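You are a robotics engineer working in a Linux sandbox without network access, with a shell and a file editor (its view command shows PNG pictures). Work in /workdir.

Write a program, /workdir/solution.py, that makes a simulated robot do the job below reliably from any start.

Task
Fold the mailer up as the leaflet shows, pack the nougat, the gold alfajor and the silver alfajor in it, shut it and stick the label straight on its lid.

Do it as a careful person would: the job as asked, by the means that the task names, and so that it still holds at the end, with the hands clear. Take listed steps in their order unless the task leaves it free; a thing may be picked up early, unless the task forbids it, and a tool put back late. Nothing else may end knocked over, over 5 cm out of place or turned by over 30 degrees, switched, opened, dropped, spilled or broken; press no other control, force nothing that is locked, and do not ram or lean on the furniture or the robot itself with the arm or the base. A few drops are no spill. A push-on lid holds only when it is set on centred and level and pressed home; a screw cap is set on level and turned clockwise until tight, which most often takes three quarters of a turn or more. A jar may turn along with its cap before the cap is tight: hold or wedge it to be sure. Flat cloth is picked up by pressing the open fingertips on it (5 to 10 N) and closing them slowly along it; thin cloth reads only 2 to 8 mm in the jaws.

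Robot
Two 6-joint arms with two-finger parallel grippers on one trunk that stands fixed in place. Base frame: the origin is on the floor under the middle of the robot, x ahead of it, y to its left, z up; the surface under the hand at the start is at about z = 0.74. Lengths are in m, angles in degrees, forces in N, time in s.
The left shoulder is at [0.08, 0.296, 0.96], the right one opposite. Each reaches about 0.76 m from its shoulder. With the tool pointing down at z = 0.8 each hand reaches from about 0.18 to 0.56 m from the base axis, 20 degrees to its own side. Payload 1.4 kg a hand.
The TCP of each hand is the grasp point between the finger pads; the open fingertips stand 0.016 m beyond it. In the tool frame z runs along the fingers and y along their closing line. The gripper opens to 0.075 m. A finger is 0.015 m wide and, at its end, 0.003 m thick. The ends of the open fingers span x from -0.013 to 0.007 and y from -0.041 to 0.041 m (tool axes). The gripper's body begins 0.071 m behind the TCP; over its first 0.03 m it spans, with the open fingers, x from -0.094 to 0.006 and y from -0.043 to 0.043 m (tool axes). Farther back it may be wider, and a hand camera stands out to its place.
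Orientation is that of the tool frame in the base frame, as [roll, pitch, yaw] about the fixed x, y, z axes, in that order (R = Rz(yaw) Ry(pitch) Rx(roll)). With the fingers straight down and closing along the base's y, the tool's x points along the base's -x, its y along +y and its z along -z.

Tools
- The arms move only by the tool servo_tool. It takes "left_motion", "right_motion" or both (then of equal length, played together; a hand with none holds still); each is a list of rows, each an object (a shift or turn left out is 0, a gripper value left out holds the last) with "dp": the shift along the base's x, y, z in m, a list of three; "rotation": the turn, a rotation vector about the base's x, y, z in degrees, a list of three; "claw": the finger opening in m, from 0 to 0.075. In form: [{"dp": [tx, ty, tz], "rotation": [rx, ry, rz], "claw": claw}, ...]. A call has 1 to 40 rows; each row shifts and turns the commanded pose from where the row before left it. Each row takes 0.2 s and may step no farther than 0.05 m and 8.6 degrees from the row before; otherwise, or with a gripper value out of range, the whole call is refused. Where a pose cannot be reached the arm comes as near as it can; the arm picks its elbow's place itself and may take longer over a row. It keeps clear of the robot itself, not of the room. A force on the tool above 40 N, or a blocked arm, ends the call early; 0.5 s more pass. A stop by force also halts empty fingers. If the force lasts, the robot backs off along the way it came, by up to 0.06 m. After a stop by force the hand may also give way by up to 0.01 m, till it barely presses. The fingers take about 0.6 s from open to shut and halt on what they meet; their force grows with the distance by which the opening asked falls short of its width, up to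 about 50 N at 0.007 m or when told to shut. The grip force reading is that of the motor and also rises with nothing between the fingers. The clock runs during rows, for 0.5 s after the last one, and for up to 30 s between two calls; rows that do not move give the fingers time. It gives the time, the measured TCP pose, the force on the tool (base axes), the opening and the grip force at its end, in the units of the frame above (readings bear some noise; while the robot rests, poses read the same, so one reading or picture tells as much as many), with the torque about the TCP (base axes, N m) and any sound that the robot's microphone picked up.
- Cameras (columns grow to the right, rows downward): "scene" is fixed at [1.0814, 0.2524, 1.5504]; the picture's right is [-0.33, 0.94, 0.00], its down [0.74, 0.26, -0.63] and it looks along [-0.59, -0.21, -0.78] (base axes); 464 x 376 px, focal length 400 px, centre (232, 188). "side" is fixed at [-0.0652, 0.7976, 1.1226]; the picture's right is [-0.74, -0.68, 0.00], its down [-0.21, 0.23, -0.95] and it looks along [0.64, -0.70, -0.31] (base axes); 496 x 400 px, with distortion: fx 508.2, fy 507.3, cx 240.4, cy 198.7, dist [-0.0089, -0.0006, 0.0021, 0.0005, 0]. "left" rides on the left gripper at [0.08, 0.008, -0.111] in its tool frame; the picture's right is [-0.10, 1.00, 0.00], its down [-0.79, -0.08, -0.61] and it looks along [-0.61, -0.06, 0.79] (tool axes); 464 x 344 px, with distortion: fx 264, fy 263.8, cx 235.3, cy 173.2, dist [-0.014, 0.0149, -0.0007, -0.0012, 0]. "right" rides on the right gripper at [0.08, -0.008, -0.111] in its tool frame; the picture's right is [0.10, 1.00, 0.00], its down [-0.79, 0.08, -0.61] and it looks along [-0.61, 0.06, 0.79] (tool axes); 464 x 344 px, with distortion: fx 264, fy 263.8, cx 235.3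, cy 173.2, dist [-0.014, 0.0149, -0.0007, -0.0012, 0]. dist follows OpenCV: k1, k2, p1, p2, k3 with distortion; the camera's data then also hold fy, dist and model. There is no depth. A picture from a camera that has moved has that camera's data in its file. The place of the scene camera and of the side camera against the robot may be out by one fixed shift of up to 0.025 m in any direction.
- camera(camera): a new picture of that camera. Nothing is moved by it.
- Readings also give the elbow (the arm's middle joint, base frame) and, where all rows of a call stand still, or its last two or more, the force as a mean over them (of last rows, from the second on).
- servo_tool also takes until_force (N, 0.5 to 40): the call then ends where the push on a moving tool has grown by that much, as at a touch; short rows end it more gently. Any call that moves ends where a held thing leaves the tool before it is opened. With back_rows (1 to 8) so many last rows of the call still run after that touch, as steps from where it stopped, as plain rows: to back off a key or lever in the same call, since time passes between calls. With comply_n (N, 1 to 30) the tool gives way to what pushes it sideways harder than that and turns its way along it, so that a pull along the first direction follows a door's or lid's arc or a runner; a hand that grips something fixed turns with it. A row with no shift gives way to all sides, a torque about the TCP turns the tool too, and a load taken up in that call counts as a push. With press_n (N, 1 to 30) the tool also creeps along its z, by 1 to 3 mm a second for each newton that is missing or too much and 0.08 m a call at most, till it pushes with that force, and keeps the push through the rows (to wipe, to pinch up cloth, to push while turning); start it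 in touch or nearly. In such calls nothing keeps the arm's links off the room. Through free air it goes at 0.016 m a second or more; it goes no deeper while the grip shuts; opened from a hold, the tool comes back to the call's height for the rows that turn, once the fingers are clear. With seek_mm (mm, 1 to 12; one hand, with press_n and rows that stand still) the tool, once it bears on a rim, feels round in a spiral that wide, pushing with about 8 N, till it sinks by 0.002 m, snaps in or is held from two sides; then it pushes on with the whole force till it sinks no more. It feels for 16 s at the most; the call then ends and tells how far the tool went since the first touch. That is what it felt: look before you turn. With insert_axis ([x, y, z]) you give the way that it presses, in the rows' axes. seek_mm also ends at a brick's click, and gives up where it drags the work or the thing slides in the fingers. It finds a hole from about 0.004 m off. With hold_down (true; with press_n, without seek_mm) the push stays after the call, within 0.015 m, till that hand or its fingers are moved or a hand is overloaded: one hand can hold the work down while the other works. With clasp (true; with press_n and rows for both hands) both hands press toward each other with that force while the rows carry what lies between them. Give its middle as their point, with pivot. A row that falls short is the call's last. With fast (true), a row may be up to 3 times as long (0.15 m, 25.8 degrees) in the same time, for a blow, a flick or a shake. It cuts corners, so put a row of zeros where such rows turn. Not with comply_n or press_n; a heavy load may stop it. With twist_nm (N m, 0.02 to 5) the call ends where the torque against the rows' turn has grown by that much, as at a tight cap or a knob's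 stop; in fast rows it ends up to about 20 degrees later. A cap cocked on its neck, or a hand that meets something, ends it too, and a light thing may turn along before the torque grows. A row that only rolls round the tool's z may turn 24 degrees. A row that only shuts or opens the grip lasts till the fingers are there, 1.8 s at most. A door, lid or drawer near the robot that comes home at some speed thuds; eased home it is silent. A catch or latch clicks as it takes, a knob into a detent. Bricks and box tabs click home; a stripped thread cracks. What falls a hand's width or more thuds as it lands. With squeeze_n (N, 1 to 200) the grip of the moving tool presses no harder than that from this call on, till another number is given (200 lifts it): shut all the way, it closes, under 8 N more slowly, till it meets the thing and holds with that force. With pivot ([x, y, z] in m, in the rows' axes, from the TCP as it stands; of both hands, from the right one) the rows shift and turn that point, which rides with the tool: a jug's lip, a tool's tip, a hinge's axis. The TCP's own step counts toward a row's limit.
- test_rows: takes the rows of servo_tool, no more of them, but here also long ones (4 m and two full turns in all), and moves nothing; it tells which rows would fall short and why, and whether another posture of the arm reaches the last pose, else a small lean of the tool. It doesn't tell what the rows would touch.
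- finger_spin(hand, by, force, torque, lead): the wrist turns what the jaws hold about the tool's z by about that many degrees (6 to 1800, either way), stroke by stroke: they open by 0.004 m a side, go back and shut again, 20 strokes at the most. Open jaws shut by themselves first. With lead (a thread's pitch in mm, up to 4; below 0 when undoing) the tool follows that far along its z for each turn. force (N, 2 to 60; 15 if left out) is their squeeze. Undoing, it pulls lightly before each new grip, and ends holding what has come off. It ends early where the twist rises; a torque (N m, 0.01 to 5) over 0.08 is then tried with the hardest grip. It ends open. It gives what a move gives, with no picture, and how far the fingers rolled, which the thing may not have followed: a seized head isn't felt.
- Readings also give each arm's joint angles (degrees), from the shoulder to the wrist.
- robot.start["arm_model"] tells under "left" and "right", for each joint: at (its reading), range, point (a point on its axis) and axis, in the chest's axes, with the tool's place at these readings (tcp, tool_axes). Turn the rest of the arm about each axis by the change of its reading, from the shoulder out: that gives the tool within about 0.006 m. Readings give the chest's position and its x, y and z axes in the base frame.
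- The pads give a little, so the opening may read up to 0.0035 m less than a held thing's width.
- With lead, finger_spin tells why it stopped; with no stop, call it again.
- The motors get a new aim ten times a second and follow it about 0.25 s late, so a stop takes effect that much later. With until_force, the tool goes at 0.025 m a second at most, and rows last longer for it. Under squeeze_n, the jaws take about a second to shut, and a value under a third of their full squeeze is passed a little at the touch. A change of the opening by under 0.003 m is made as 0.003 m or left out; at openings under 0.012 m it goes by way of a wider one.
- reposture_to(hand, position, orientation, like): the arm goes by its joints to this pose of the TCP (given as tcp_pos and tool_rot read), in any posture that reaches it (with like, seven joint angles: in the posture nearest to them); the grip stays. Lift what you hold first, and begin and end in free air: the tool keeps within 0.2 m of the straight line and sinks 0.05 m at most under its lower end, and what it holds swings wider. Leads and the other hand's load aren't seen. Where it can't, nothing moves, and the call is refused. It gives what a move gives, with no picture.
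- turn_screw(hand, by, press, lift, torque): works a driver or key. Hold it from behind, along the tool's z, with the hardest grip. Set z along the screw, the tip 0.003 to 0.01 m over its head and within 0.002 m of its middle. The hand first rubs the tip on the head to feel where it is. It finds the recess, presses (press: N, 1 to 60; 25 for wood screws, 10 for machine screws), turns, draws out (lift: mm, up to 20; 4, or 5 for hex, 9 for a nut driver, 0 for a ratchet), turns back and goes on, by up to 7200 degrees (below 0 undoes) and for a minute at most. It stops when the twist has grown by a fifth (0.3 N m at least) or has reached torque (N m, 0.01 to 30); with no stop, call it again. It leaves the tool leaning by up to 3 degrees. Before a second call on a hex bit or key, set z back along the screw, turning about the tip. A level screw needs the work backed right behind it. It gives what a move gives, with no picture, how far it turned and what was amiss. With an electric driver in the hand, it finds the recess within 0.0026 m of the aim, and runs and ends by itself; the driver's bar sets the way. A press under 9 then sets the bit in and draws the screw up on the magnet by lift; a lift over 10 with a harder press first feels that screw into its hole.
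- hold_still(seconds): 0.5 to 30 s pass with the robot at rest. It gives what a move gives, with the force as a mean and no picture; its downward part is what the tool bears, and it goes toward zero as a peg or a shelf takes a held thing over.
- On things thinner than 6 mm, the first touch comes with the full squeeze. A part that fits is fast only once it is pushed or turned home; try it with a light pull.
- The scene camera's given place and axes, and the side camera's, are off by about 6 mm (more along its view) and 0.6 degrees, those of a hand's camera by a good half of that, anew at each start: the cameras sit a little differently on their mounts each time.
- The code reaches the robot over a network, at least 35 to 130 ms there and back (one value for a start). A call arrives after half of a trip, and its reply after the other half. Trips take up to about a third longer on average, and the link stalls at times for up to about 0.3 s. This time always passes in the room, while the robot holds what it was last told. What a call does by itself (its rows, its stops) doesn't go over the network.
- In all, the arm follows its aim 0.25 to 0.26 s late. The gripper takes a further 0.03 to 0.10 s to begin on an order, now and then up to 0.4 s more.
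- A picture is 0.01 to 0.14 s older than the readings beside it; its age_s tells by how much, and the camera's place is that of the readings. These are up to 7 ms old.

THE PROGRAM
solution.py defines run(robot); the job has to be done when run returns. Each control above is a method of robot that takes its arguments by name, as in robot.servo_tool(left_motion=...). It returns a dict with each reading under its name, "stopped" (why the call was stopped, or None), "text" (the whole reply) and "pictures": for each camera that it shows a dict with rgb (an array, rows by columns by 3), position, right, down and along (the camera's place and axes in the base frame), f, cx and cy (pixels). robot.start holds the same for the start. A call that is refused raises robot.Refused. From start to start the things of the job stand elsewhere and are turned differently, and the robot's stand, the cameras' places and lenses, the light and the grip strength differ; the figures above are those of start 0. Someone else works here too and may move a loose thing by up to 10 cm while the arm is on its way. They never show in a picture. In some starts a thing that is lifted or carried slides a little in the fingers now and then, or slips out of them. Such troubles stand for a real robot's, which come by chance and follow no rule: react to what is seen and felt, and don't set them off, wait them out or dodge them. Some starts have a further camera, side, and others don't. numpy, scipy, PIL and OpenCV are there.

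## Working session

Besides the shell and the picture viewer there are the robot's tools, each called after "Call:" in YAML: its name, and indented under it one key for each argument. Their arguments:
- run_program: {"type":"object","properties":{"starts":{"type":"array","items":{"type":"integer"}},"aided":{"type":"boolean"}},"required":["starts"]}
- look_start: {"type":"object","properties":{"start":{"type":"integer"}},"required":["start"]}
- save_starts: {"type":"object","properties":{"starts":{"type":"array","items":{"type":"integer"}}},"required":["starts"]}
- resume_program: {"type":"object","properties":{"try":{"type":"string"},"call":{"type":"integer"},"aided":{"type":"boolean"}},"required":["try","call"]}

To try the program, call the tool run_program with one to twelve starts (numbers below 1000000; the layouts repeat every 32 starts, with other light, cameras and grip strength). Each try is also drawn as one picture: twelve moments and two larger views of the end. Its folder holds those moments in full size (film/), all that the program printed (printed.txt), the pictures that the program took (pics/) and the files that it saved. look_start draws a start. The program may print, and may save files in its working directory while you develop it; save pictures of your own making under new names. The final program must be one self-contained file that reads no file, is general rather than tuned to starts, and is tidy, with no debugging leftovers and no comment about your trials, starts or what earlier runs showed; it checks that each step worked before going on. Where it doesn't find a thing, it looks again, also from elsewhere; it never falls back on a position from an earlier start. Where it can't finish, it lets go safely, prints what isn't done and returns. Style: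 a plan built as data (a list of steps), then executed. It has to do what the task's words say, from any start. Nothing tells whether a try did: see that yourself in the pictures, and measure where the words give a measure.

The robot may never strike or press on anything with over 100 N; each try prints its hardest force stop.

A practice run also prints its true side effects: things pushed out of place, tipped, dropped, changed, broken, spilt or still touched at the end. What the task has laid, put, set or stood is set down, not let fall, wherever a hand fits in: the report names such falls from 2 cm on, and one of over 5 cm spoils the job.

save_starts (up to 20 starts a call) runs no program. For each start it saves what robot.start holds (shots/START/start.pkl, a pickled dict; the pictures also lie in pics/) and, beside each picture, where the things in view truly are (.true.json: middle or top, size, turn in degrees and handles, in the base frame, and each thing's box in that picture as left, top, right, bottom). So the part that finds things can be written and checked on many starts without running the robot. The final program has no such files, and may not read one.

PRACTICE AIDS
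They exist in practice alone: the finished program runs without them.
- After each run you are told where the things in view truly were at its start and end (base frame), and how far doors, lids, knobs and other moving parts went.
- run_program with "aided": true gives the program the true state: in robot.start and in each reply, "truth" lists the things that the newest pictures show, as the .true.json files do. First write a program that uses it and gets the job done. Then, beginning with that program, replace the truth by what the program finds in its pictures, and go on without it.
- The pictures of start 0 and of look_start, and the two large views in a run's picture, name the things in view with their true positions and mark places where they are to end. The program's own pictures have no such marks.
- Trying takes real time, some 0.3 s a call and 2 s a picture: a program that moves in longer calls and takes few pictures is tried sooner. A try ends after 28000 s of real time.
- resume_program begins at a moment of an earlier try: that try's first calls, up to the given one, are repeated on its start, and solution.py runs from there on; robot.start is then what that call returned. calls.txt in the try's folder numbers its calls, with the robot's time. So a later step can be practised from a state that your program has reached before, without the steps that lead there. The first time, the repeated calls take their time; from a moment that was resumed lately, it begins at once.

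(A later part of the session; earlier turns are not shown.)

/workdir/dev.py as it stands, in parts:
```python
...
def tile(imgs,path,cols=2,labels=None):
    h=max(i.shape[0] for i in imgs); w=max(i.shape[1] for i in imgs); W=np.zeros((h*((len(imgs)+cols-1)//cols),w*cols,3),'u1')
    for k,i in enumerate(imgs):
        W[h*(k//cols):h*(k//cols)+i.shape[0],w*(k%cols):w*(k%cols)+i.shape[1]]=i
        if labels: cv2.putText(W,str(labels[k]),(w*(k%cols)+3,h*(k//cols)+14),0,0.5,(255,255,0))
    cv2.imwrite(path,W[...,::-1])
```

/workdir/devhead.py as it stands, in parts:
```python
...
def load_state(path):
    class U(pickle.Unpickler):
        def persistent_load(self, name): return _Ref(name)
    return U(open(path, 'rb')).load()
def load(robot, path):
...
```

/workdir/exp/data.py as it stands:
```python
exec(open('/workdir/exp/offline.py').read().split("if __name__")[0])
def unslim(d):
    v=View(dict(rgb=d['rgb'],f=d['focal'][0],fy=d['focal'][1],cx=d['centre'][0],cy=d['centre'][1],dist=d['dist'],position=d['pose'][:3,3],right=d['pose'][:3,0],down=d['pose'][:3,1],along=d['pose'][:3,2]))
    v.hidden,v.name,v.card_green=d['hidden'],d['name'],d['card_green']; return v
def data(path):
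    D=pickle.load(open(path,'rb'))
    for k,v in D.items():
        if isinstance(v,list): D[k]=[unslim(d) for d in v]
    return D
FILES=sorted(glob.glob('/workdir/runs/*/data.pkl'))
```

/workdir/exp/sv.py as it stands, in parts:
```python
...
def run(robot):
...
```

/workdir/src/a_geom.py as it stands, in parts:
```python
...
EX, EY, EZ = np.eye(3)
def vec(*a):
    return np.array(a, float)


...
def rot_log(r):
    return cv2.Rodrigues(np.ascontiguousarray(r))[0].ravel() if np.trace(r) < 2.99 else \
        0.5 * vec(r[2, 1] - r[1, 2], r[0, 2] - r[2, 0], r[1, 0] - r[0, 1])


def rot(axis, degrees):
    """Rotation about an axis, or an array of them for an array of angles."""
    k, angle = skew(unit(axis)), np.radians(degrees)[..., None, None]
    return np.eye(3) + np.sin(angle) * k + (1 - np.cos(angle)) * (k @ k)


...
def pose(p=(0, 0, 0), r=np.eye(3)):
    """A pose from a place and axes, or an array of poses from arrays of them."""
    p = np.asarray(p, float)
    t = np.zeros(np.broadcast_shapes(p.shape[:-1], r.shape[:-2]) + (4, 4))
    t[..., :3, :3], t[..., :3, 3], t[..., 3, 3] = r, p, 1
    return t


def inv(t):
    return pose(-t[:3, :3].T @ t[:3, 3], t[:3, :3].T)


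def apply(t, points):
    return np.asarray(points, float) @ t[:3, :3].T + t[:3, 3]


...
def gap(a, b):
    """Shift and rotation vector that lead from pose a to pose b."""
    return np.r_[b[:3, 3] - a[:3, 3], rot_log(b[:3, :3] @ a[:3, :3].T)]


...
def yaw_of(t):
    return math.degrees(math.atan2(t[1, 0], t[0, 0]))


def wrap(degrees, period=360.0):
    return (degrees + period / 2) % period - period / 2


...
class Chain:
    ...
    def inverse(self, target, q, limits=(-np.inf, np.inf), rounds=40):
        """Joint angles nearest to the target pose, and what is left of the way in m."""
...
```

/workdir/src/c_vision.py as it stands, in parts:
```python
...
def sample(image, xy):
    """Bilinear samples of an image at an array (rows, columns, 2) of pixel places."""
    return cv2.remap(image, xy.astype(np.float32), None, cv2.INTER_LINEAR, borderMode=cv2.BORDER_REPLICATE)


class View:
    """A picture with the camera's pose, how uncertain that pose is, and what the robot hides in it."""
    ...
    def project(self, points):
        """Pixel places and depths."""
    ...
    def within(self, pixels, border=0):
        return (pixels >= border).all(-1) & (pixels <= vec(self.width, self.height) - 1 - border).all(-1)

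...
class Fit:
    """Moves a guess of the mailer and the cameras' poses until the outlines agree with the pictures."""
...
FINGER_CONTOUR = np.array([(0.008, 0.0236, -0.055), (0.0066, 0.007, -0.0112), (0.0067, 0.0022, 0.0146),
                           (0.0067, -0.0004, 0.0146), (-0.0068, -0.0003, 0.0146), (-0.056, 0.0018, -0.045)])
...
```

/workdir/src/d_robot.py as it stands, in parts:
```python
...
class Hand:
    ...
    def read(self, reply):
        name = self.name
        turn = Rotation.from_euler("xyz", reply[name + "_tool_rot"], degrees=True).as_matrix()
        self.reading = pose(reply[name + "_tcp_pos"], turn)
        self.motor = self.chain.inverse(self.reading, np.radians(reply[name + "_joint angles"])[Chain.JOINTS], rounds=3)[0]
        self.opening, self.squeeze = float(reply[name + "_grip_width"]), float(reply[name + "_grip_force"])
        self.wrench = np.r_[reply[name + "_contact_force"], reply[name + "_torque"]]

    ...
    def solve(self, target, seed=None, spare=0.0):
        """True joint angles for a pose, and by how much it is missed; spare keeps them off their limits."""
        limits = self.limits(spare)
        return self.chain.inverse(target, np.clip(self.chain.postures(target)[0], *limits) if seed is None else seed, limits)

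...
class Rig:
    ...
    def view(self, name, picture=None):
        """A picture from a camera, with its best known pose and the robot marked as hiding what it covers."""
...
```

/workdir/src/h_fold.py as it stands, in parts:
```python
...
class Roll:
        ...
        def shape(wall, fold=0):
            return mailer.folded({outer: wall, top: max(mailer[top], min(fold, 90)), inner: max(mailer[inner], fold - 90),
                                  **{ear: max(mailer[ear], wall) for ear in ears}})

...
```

View /tmp/m.png

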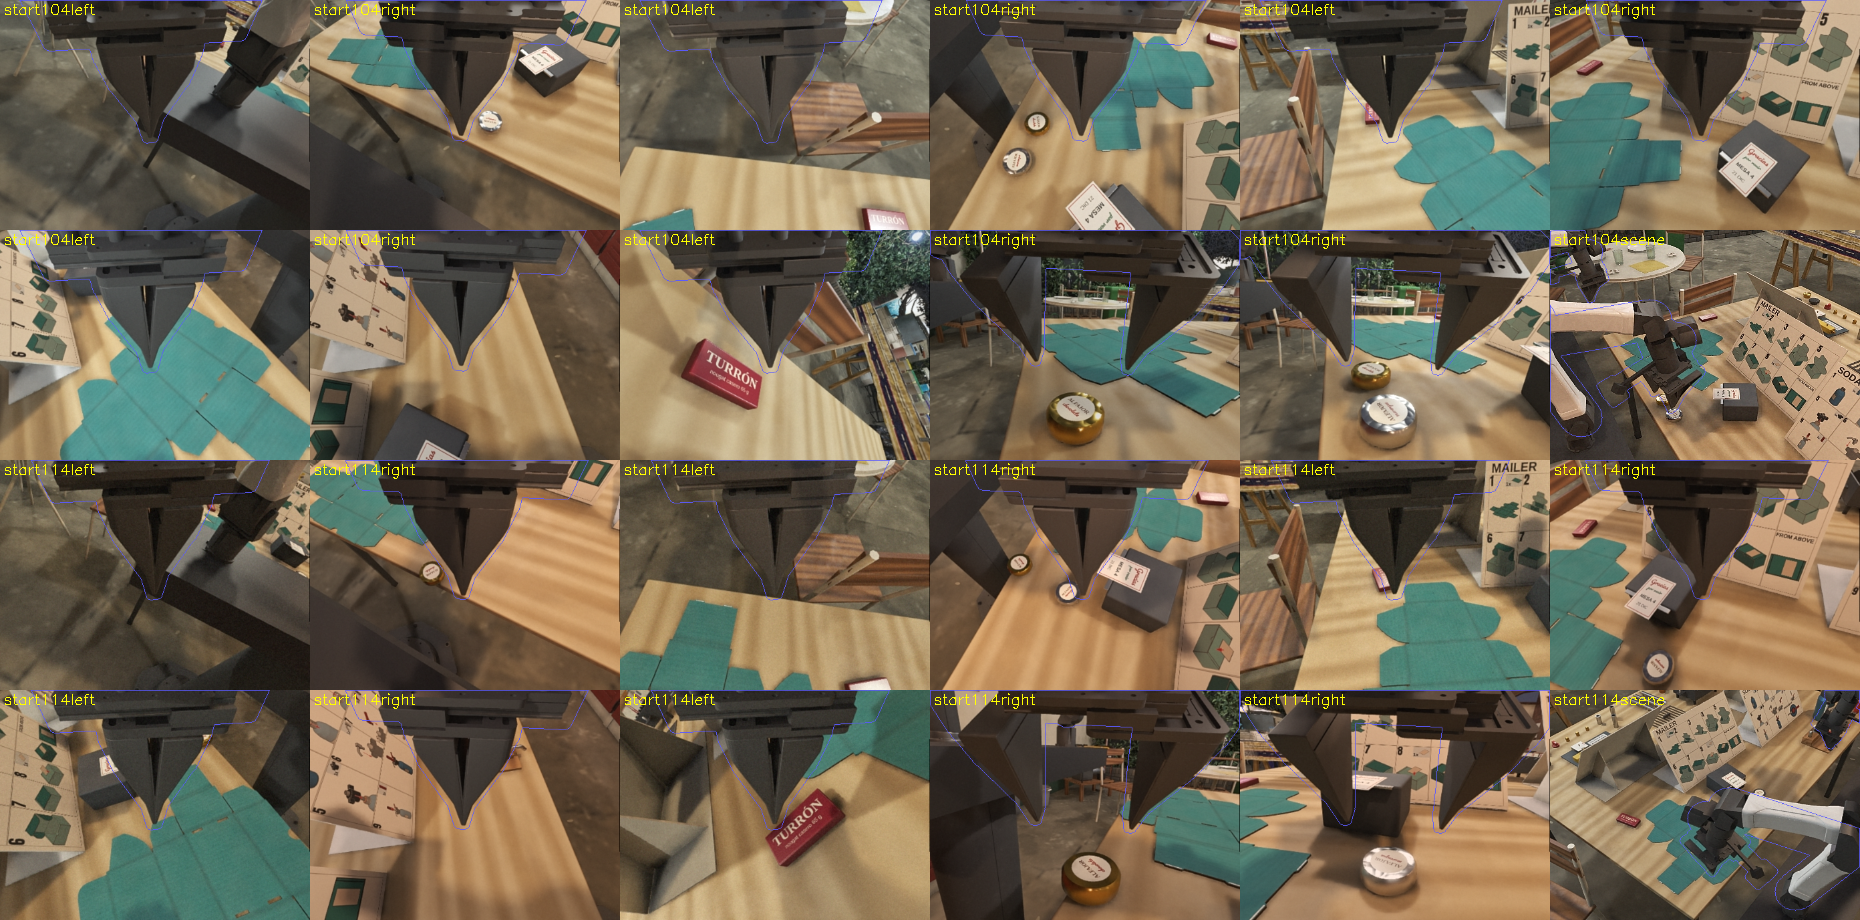

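```bash
cd /workdir; cat > /tmp/t.py <<'E'
exec(open('/workdir/exp/data.py').read())
def pic(f):
    j=json.load(open(f[:-4]+'.json')); j['rgb']=cv2.imread(f)[...,::-1]; return j
ims=[]
for d in sorted(glob.glob('runs/071_start*')):
    job=load_state(d+'/state_0.pkl')['obj']
    for n,h in job.rig.hands.items():
        g=inv(h.nominal_mount)@h.mount; print(d[-8:],n,(g[:3,3]*1e3).round(1),np.degrees(rot_log(g[:3,:3])).round(2))
d='runs/071_start114'; job=load_state(d+'/state_0.pkl')['obj']; h=job.rig.right
fs=sorted(glob.glob(d+'/pics/*right.png')); print(fs)
for f in fs[1:7]:
    v=View(pic(f)); im=cv2.resize(np.clip(v.rgb*1.6,0,255).astype('u1'),None,fx=1.3,fy=1.3)
    for m,c in ((h.mount,(255,255,0)),(h.nominal_mount,(0,255,255))):
        v.pose=m
        for s in (1,-1):
            cv2.polylines(im,[np.round((v.project(FINGER_CONTOUR*(1,s,1)+(0,s*0.0375,0))[0]+.5)*1.3-.5).astype(np.int32)],False,c,1)
    ims.append(im[::-1,::-1])
tile(ims,'/tmp/m.png',3)
E
python3 /tmp/t.py
```

```text
start104 left [-2.6  0.6 -3.4] [-0.36  0.04  0.09]
start104 right [-1.9 -0.3 -0.9] [-0.18 -0.06 -0.19]
start107 left [-1.5  1.9 -1.2] [-0.12  0.04 -0.06]
start107 right [ 3.1 -0.1  4. ] [-0.57 -0.05 -0.19]
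start112 left [0.2 0.  6.8] [0.1  0.31 0.26]
start112 right [-0.5 -1.1  1. ] [-0.22  0.01  0.07]
start114 left [ 0.2 -1.7 -1.4] [-0.09  0.19 -0.03]
start114 right [-1.5 -0.6  1.5] [0.24 0.01 0.13]
start115 left [-1.2 -1.1 -2. ] [-0.33 -0.03  0.05]
start115 right [0.6 4.7 3.4] [-0.06 -0.02 -0.12]
start119 left [ 2.5  1.1 -1.7] [-0.21  0.01  0.14]
start119 right [-2.1  2.8  0.2] [-0.18  0.03  0.11]
start122 left [ 0.5 -2.1 -1.6] [-0.42 -0.05 -0.07]
start122 right [-0.5 -3.8 -0.6] [-0.18  0.05  0.17]
start126 left [2.6 1.6 3.3] [-0.17  0.02  0.12]
start126 right [-2.  -0.6 -4. ] [-0.29 -0.06 -0.6 ]
_start96 left [1.3 0.9 3. ] [-0.39  0.25 -0.04]
_start96 right [ 6.2  0.1 -5. ] [-0.08  0.18 -0.26]
_start98 left [2.3 0.2 0.3] [-0.15 -0.12  0.12]
_start98 right [1.4 2.6 2.4] [-0.08  0.07 -0.48]
['runs/071_start114/pics/000_right.png', 'runs/071_start114/pics/018_right.png', 'runs/071_start114/pics/020_right.png', 'runs/071_start114/pics/023_right.png', 'runs/071_start114/pics/025_right.png', 'runs/071_start114/pics/027_right.png', 'runs/071_start114/pics/036_right.png', 'runs/071_start114/pics/040_right.png', 'runs/071_start114/pics/043_right.png', 'runs/071_start114/pics/047_right.png', 'runs/071_start114/pics/055_right.png', 'runs/071_start114/pics/059_right.png']
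```

View /tmp/m.png

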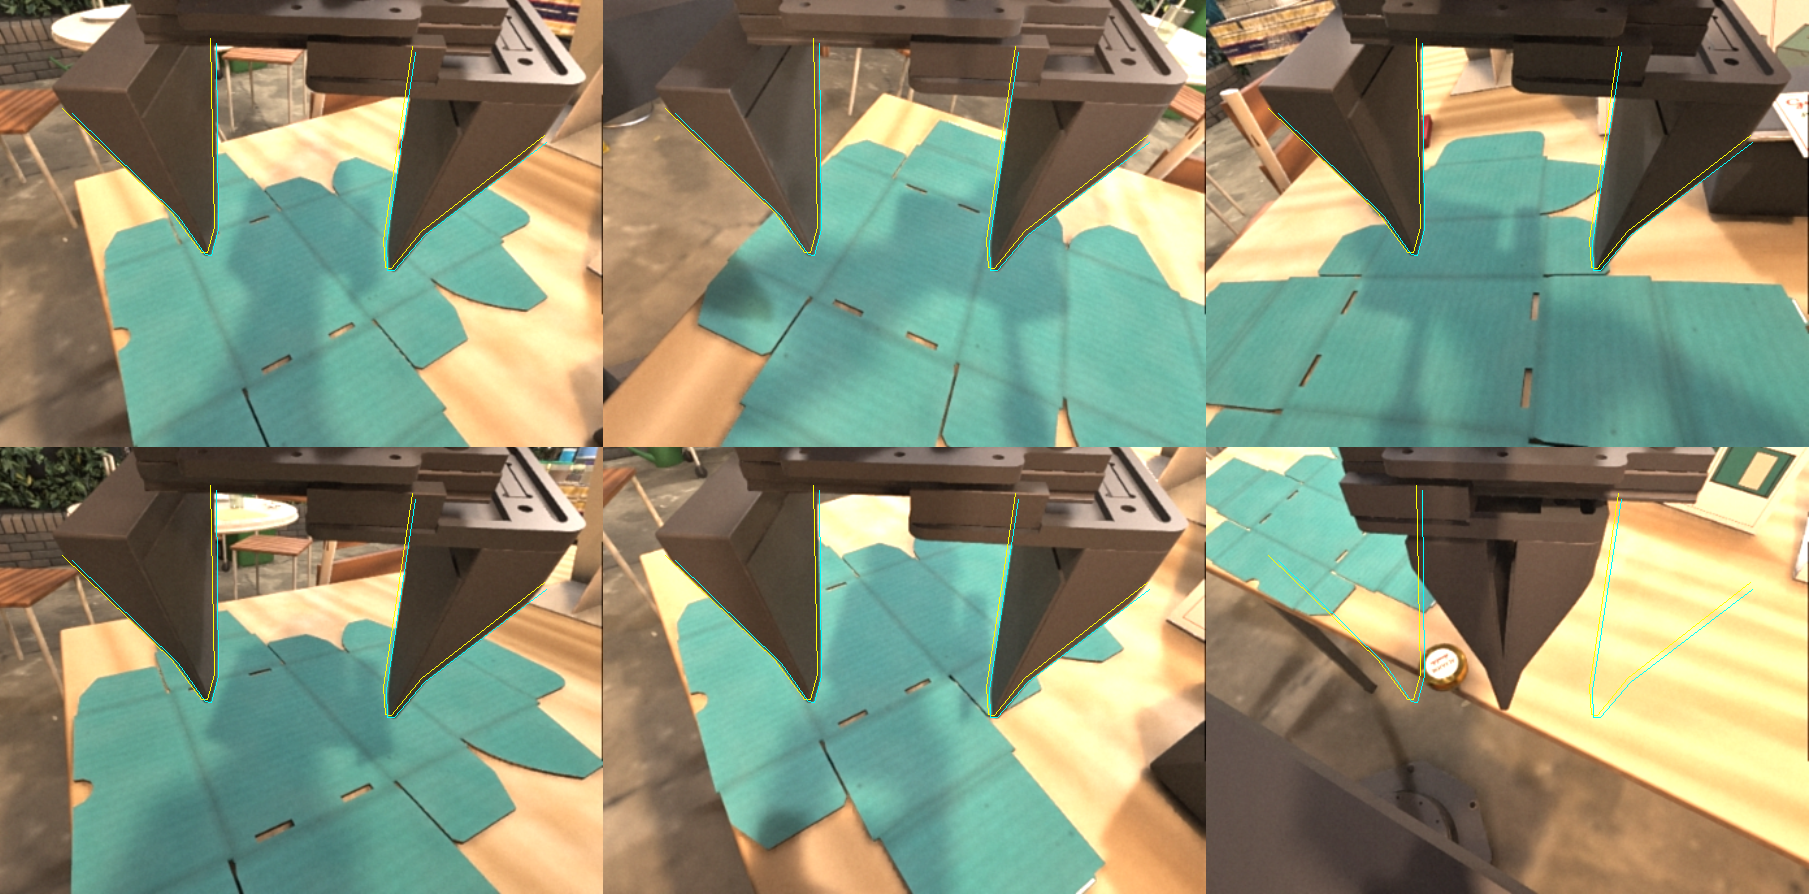

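```bash
cd /workdir; cat > exp/recal.py <<'E'
exec(open('/workdir/exp/data.py').read())
def pic(f):
    j=json.load(open(f[:-4]+'.json')); j['rgb']=cv2.imread(f)[...,::-1]; return j
d=sys.argv[1]; job=load_state(d+'/state_0.pkl')['obj']; rig=job.rig; blank=job.mailer
for n,h in rig.hands.items():
    fs=sorted(glob.glob(d+'/pics/*%s.png'%n))[1:6]
    for f in fs:
        p=pic(f); v=View(p); q=h.solve(v.given@inv(h.nominal_mount))[0]; q=h.chain.inverse(v.given@inv(h.nominal_mount),q)[0]
        h.motor=q; h.lean=np.zeros(6); h.opening=0.075; h.calibrated=False
        v=rig.view(n,p); before=v.pose.copy(); fit=Fit([v],blank).run(40); g=gap(before,v.pose)
        print(n,f[-13:],fit.agreement,(g[:3]*1e3).round(1),np.degrees(g[3:]).round(2),p.get('age_s'),np.degrees(q).round())
E
python3 exp/recal.py runs/071_start114; python3 exp/recal.py runs/071_start107; sed -n 6,14p runs/071_start114/calls.txt | cut -c1-200
```

```text
left /004_left.png [(243, 277)] [ 0.3 -0.5  0.9] [ 0.15 -0.01 -0.28] 0.043 [16. 21. 95. 60. 90. -1.]
left /006_left.png [(254, 272)] [-0.6  0.4  0.5] [ 0.03  0.18 -0.09] 0.018 [ 12.   7. 124.  35.  90.  50.]
left /009_left.png [(243, 249)] [-0.7 -0.8  0.4] [-0.19 -0.08  0.26] 0.027 [ 12.  17. 111.  37.  90. -49.]
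left /011_left.png [(244, 270)] [0.6 1.9 1.2] [ 0.29  0.01 -0.09] 0.035 [ 19.   2. 132.  21.  90.  -0.]
left /014_left.png [(167, 205)] [-0.4 -2.3 -1.2] [-0.17 -0.49  0.07] 0.033 [ 3. 40. 79. 68. 90.  1.]
right 018_right.png [(246, 253)] [-2.6 -3.3 -3. ] [-0.23  0.39 -0.07] 0.039 [51. 69. 14. 81. 90.  0.]
right 020_right.png [(172, 185)] [ 0.2 -0.5  3.7] [ 0.71 -0.26 -0.27] 0.037 [ 53.  56.  48.  61.  90. -50.]
right 023_right.png [(154, 163)] [-0.8  0.7 -0.6] [-0.13  0.01  0.41] 0.026 [48. 53. 54. 54. 90. 50.]
right 025_right.png [(227, 255)] [-0.7 -2.4 -1. ] [-0.22  0.49  0.05] 0.024 [52. 52. 58. 45. 90. -0.]
right 027_right.png [(172, 203)] [-0.5  2.3  2.7] [-0.08 -0.02  0.04] 0.018 [48. 63. 36. 74. 90. -1.]
left /004_left.png [(253, 258)] [-0.3  0.1  1.1] [0.06 0.23 0.38] 0.131 [45. 32. 79. 64. 90. -0.]
left /006_left.png [(216, 265)] [-0.2 -0.3 -0.3] [0.46 0.07 0.04] 0.112 [ 45.  15. 114.  36.  90.  49.]
left /009_left.png [(224, 249)] [-1.7 -2.8  1.9] [ 0.08  0.04 -0.  ] 0.123 [ 41.  20. 106.  39.  90. -49.]
left /011_left.png [(240, 263)] [1.5 0.3 0.4] [ 0.74  0.03 -0.31] 0.138 [ 46.  13. 119.  23.  90.   0.]
left /014_left.png [(152, 159)] [ 1.7 -3.1  1. ] [-0.07  0.1   0.03] 0.13 [41. 39. 81. 68. 90.  0.]
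right 018_right.png [(163, 182)] [-1.  -1.3 -0.1] [0.02 0.27 0.02] 0.129 [41. 26. 88. 61. 90.  0.]
right 020_right.png [(216, 230)] [-2.5  0.5  0.3] [-0.02  0.2  -0.1 ] 0.13 [ 40.  11. 119.  36.  91. -50.]
right 023_right.png [(121, 134)] [-3.   0.1 -1.3] [-0.17 -0.61  0.38] 0.121 [ 35.  20. 107.  39.  90.  49.]
right 025_right.png [(241, 253)] [-1.3 -0.1  0. ] [-0.23  0.01 -0.12] 0.132 [ 44.   7. 126.  21.  90.  -1.]
right 028_right.png [(107, 134)] [-1.1  1.2 -0.3] [ 0.63 -0.2  -0.24] 0.137 [30. 41. 78. 69. 91.  0.]
6 13.1 s servo_tool
7 13.1 s camera
8 15.7 s servo_tool
9 15.8 s camera
10 18.4 s servo_tool
11 18.4 s camera
12 22.4 s servo_tool
13 27.2 s servo_tool
14 27.2 s camera
```

```bash
cd /workdir; cat > /tmp/t.py <<'E'
exec(open('/workdir/exp/data.py').read())
def ortho(view,centre,half,cell):
    s=np.arange(-half,half+1e-9,cell); g=np.stack([*np.meshgrid(centre[0]-s,centre[1]-s,indexing='ij'),np.full((len(s),)*2,centre[2])],-1)
    px,d=view.project(g.reshape(-1,3)); px=px.reshape(len(s),len(s),2)
    return sample(view.rgb,px), view.within(px)&(d.reshape(px.shape[:2])>0.05)&(sample(view.hidden,px)==0)
rows=[]
for f in FILES:
    D=data(f); ims=[]
    for name,top in (('gold alfajor',0.009),('silver alfajor',0.009),('nougat',0.008),('label',0)):
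        c=apply(D['to_mine'],D['truth'][name]['centre'])+EZ*top; got=[]
        for v in D.get(name,[])+D['survey'][1:]+D['survey'][:1]:
            im,ok=ortho(v,c,0.06,0.001)
            if ok[35:-35,35:-35].mean()>0.8: got.append((im*(0.5+0.5*ok[...,None])).astype('u1'))
        ims+=(got+[np.zeros((121,121,3),'u1')]*4)[:4 if name!='nougat' else 3]
    rows.append(np.hstack(ims))
cv2.imwrite('/tmp/m.png',np.vstack(rows)[...,::-1])
E
python3 /tmp/t.py
```

```text
(no output)
```

View /tmp/m.png

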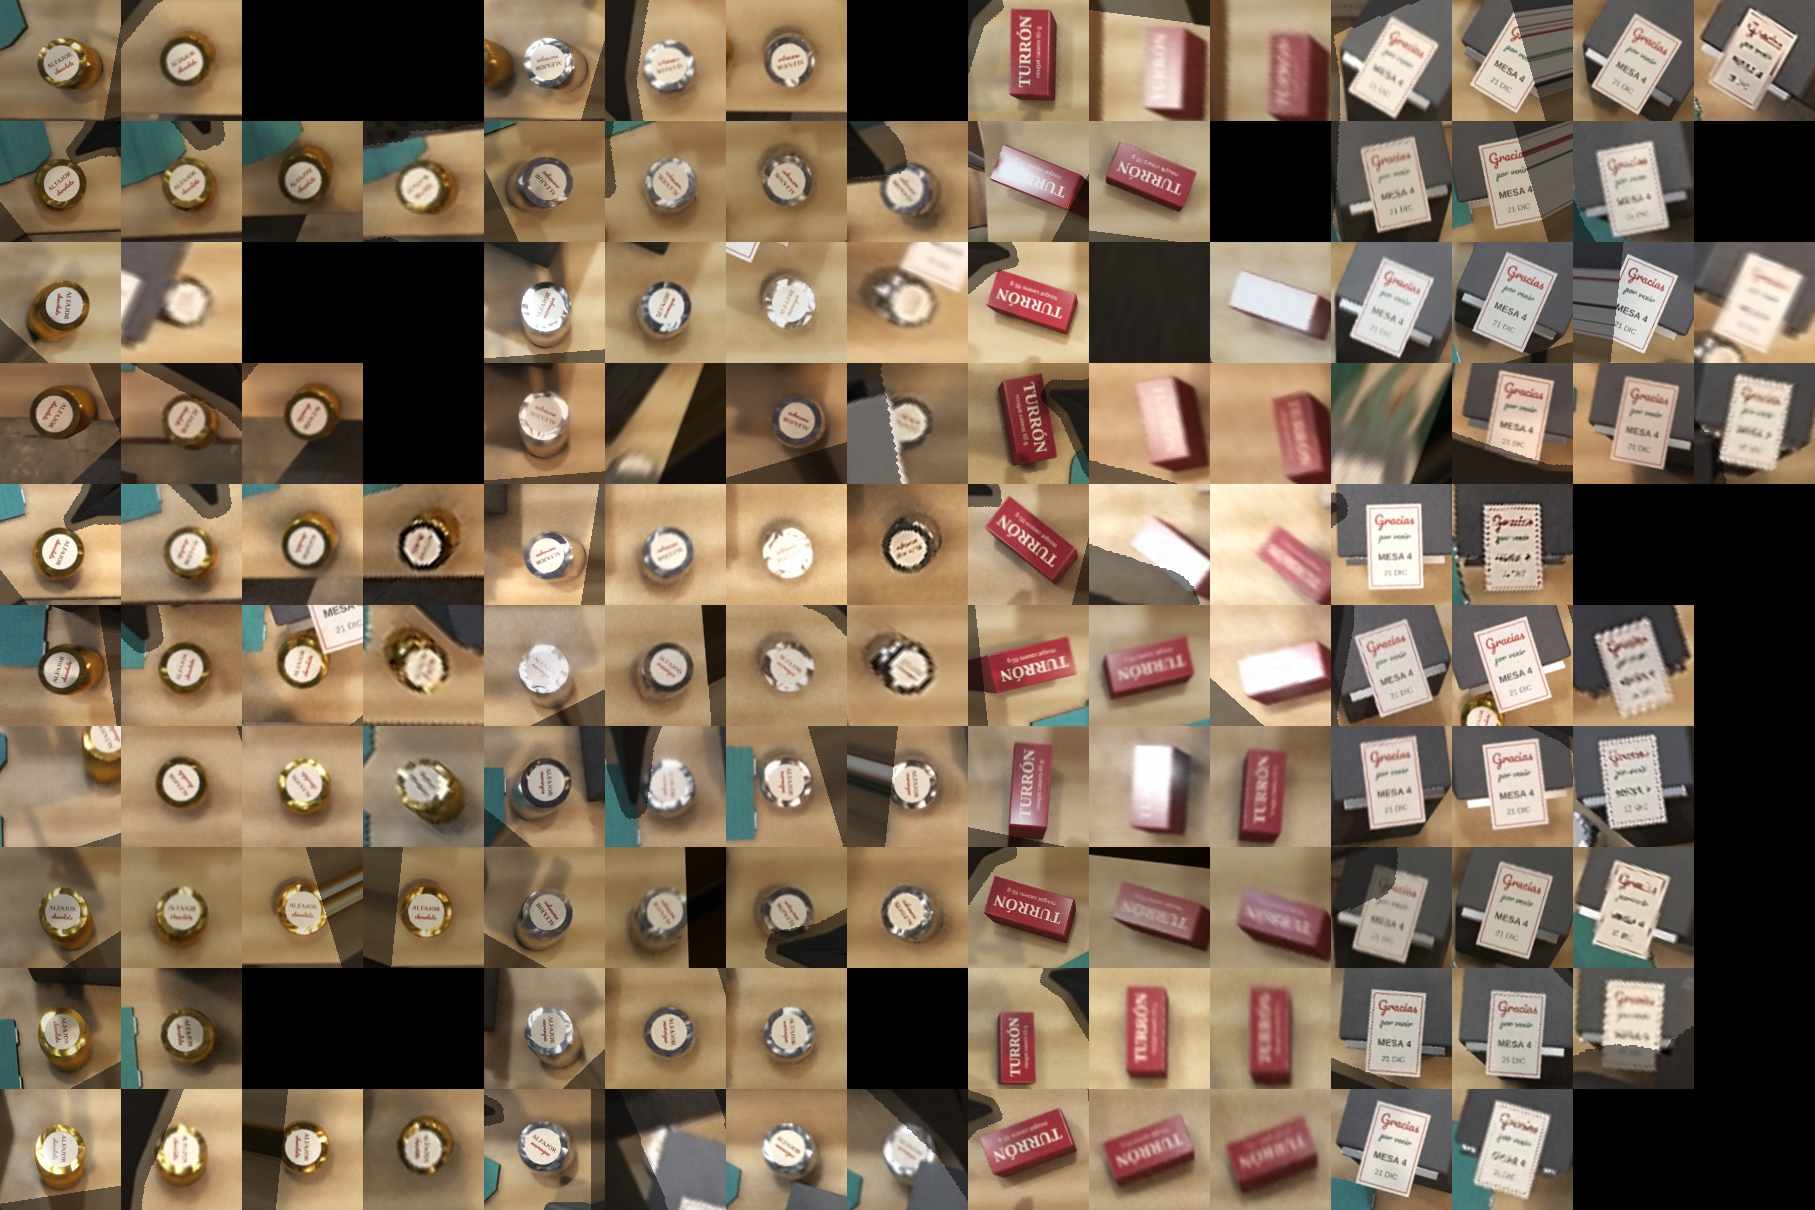

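```bash
cd /workdir; cat > src/c_wares.py <<'E'


# ---------------------------------------------------------------- finding the other things

TABLE = 0.74
LABEL_LENGTH, LABEL_WIDTH = 0.085, 0.055
TABLE_MIDDLE, TABLE_HALVES = vec(0.5, 0, TABLE), vec(0.42, 0.62)


def rectangle(length, width):
    return np.array([(1, 1), (-1, 1), (-1, -1), (1, -1)]) * (length / 2, width / 2)


DISC = np.array([(math.cos(a), math.sin(a)) for a in np.radians(range(0, 360, 10))])
# Each thing's half sizes, the outline of its top, the tints of its middle and its rim, and the turns that it may have.
LOOKS = {"nougat": (vec(0.0425, 0.02, 0.008), rectangle(0.085, 0.04), "red", "red", range(-90, 90, 12)),
         "gold alfajor": (vec(0.0275, 0.0275, 0.009), DISC * 0.025, "grey", "yellow", (0,)),
         "silver alfajor": (vec(0.0275, 0.0275, 0.009), DISC * 0.025, "grey", "grey", (0,)),
         "label": (vec(LABEL_LENGTH, LABEL_WIDTH, 0) / 2, rectangle(LABEL_LENGTH, LABEL_WIDTH), "white", "white", range(-60, 61, 10))}


def ramp(value, low, high):
    return np.clip((value - low) / (high - low), 0, 1)


class Patch:
    """A piece of a plane as a view shows it from straight above."""

    def __init__(self, view, frame, halves, cell):
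        self.frame, self.cell = frame, cell
        self.grid = np.stack(np.meshgrid(*(np.arange(-n, n + 1) * cell for n in np.round(np.asarray(halves) / cell)), [0.0], indexing="ij"), -1)[:, :, 0]
        pixels, depth = view.project(apply(frame, self.grid.reshape(-1, 3)))
        pixels = pixels.reshape(*self.grid.shape[:2], 2)
        self.seen = view.within(pixels, 2) & (depth.reshape(pixels.shape[:2]) > 0.05) & (sample(view.hidden, pixels) == 0)
        self.colour, self.teal = np.log(sample(view.rgb, pixels) + 8), sample(view.teal, pixels)

    def tints(self, wood):
        """How much of each tint every cell shows, from 0 to 1, given the table's colour in this view."""
        red, green, blue = np.moveaxis(cv2.GaussianBlur(self.colour, (0, 0), 0.7) - wood, -1, 0)
        plain, purple, light = 1 - ramp(self.teal, 0.3, 0.6), red + blue - 2 * green, ramp(green, -0.9, -0.5)
        grey = ramp(blue - red, 0.1, 0.28) * plain
        timber = (1 - ramp(np.abs(blue - red), 0.12, 0.22)) * (1 - ramp(np.abs(purple), 0.15, 0.25)) * light
        tints = {"grey": grey, "white": grey * light, "yellow": ramp(green - blue, 0.08, 0.3), "red": np.maximum(ramp(purple, 0.2, 0.5), 0.6 * grey * light),
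                 "bare": np.maximum(timber, 1 - plain)}
        return {name: (tint * self.seen).astype(np.float32) for name, tint in tints.items()}

    def edges(self):
        """The edges' strength, times the cosine and the sine of twice their direction."""
        smooth = cv2.GaussianBlur(self.colour, (0, 0), 0.8)
        gx, gy = (cv2.Sobel(smooth, cv2.CV_32F, *d) / (8000 * self.cell) for d in ((0, 1), (1, 0)))
        doubled = ((gx + 1j * gy) ** 2).sum(-1)
        doubled *= self.seen * ramp(np.abs(doubled) ** 0.25, 0.1, 0.5) / (np.abs(doubled) + 1e-9)
        return doubled.real.astype(np.float32), doubled.imag.astype(np.float32)


def wood_colour(view):
    """The logarithm of the table's colour in a view."""
    patch = Patch(view, pose(TABLE_MIDDLE), (0.22, 0.45), 0.008)
    colours = patch.colour[patch.seen & (patch.teal < 0.2)]
    if len(colours) < 50:
        return np.log(vec(200, 160, 105))
    colours = colours[colours[:, 1] >= np.percentile(colours[:, 1], 85) - 0.5]
    return np.median(colours[colours[:, 2] - colours[:, 0] <= np.percentile(colours[:, 2] - colours[:, 0], 65)], 0)


def stencils(outline, turn, foot, cell):
    """Weights over a thing's middle, its rim, its surroundings and its edges. Foot is where its base shows beside its top."""
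    half = int(np.abs(outline).max() * 1.3 / cell + (np.linalg.norm(foot) + 0.014) / cell)
    top = outline @ rot(EZ, turn)[:2, :2].T
    hull = cv2.convexHull(np.float32(np.vstack([top, top + foot])))[:, 0]
    fine = 4 * (2 * half + 1)

    def filled(polygon):
        image = np.zeros((fine, fine), np.uint8)
        cv2.fillConvexPoly(image, np.round((polygon[:, ::-1] / cell * 4 + fine / 2 - 0.5) * 8).astype(np.int32), 255, shift=3)
        return cv2.resize(image, (2 * half + 1,) * 2, interpolation=cv2.INTER_AREA) / np.float32(255)

    middle, face, whole = filled(top * 0.72), filled(top), filled(hull)
    beyond = cv2.distanceTransform(np.uint8(whole < 0.5), cv2.DIST_L2, 3) * cell
    areas = [middle, face - middle, np.float32((beyond > 0.004) & (beyond < 0.013))]
    slopes = [cv2.Sobel(area, cv2.CV_32F, 0, 1) + 1j * cv2.Sobel(area, cv2.CV_32F, 1, 0) for area in [face, whole] + [middle, middle] * (len(outline) > 4)]
    lines = sum(slope ** 2 / (np.abs(slope) + 1e-9) for slope in slopes) / sum(np.abs(slope).sum() for slope in slopes)
    return [area / area.sum() for area in areas] + [np.float32(lines.real), np.float32(lines.imag)]


def match(view, name, frame, halves, cell, turns, solid=False):
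    """Where on the plane of this frame a view shows the top of a thing best: how well, from 0 to 1, and its frame there."""
    size, outline, middle, rim, _ = LOOKS[name]
    patch = Patch(view, frame, halves, cell)
    tints, sight = patch.tints(wood_colour(view)), apply(inv(frame), view.pose[:3, 3])
    layers = [tints[middle], tints[rim], np.maximum(tints[rim], 0.5 * ~patch.seen).astype(np.float32), *patch.edges()]
    best = (0.0, frame)
    for turn in turns:
        weights = stencils(outline, turn, solid * 2 * size[2] * sight[:2] / sight[2], cell)
        inner, outer, around, *edges = (cv2.filter2D(layer, -1, weight, borderType=cv2.BORDER_CONSTANT) for layer, weight in zip(layers, weights))
        score = np.sqrt(np.maximum(np.minimum(inner, outer * 1.3) - 0.7 * around, 0) * np.maximum(sum(edges), 0))
        place = np.unravel_index(score.argmax(), score.shape)
        if score[place] > best[0]:
            best = (float(score[place]), frame @ pose(patch.grid[place], rot(EZ, turn)))
    return best


def spot(view, name, frame, halves, turns):
    """A rough search followed by a fine one."""
    score, frame = match(view, name, frame, halves, 0.003, turns)
    for reach, step in ((8, 4), (3, 1)) if score > 0.15 else ():
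        score, frame = match(view, name, frame, (0.075, 0.075), 0.001, np.arange(-reach, reach + 1, step) if len(turns) > 1 else (0,), True)
    return score, frame


def best_corner(gains, cell, towards):
    """The corner of the quarter of the table's plane, reaching toward these signs, that holds the greatest gains."""
    sums = gains[::-towards[0], ::-towards[1]].cumsum(0).cumsum(1)[::-towards[0], ::-towards[1]]
    return TABLE_MIDDLE[:2] + (np.array(np.unravel_index(sums.argmax(), sums.shape)) - np.array(sums.shape) // 2) * cell


def find_bounds(views, cell=0.005):
    """The table's near left corner, and that of the leaflet, behind which no view shows bare table."""
    patches = [Patch(view, pose(TABLE_MIDDLE), TABLE_HALVES, cell) for view in views]
    bare = np.array([patch.tints(wood_colour(view))["bare"] for view, patch in zip(views, patches)]).sum(0)
    seen = np.sum([patch.seen for patch in patches], 0)
    x, y, _ = np.moveaxis(patches[0].grid + TABLE_MIDDLE, -1, 0)
    share = bare / np.maximum(seen, 1)
    table = best_corner((share - 0.6) * np.minimum(seen, 2) * ((x < 0.42) | (y > 0.2)) * (y > -0.45), cell, (1, -1))
    leaflet = best_corner((0.45 - share) * np.minimum(seen, 3) * (y > -0.4) * (y < table[1]), cell, (1, -1))
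    find_bounds.share = share  #dev
    return table, leaflet
E
sed -i '/^TABLE = 0.74$/d' src/d_robot.py; sed -i '/^LABEL_LENGTH, LABEL_WIDTH/d' src/k_label.py
cat > /tmp/t.py <<'E'
exec(open('/workdir/exp/data.py').read())
ims=[];lab=[]
for f in FILES:
    D=data(f); t=time.time(); s=f.split('_')[-1][:8]
    tb,lf=find_bounds(D['survey']); im=cv2.cvtColor((find_bounds.share[::-1,::-1]*255).astype('u1'),cv2.COLOR_GRAY2RGB)
    for c,col in ((tb,(255,0,0)),(lf,(0,255,0))): cv2.drawMarker(im,(int((0.62-c[1])/0.005),int((0.92-c[0])/0.005)),col,0,40)
    ims.append(cv2.resize(im,None,fx=1.45,fy=1.45)); lab.append(s); print(s,tb,lf,D['truth'].get('leaflet',{}).get('centre'))
    for name in LOOKS:
        T=D['truth'][name]; c=apply(D['to_mine'],T['centre']); top=0.815 if name=='label' else TABLE+2*LOOKS[name][0][2]; out=''
        for v in D['survey']+D.get(name,[]):
            sc,fr=spot(v,name,pose((0.5,0,top)),TABLE_HALVES,LOOKS[name][4]); e=np.linalg.norm((fr[:3,3]-c)[:2])*1e3
            out+=' %.2f/%s'%(sc,('%.0f'%e+(',%.0f'%wrap(yaw_of(fr)-yaw_of(D['to_mine'])-T['yaw']-90*(name=='label'),180) if 'alf' not in name else '')) if e<25 else 'X')
        print('   ',name[:6],out)
    print('   %.0f s'%(time.time()-t))
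tile(ims,'/tmp/m.png',5,lab)
E
python3 /tmp/t.py
```

```text
Still running in the background as job /tmp/bash_jobs.1000/ed14bfd58303 (pid 9747).
```

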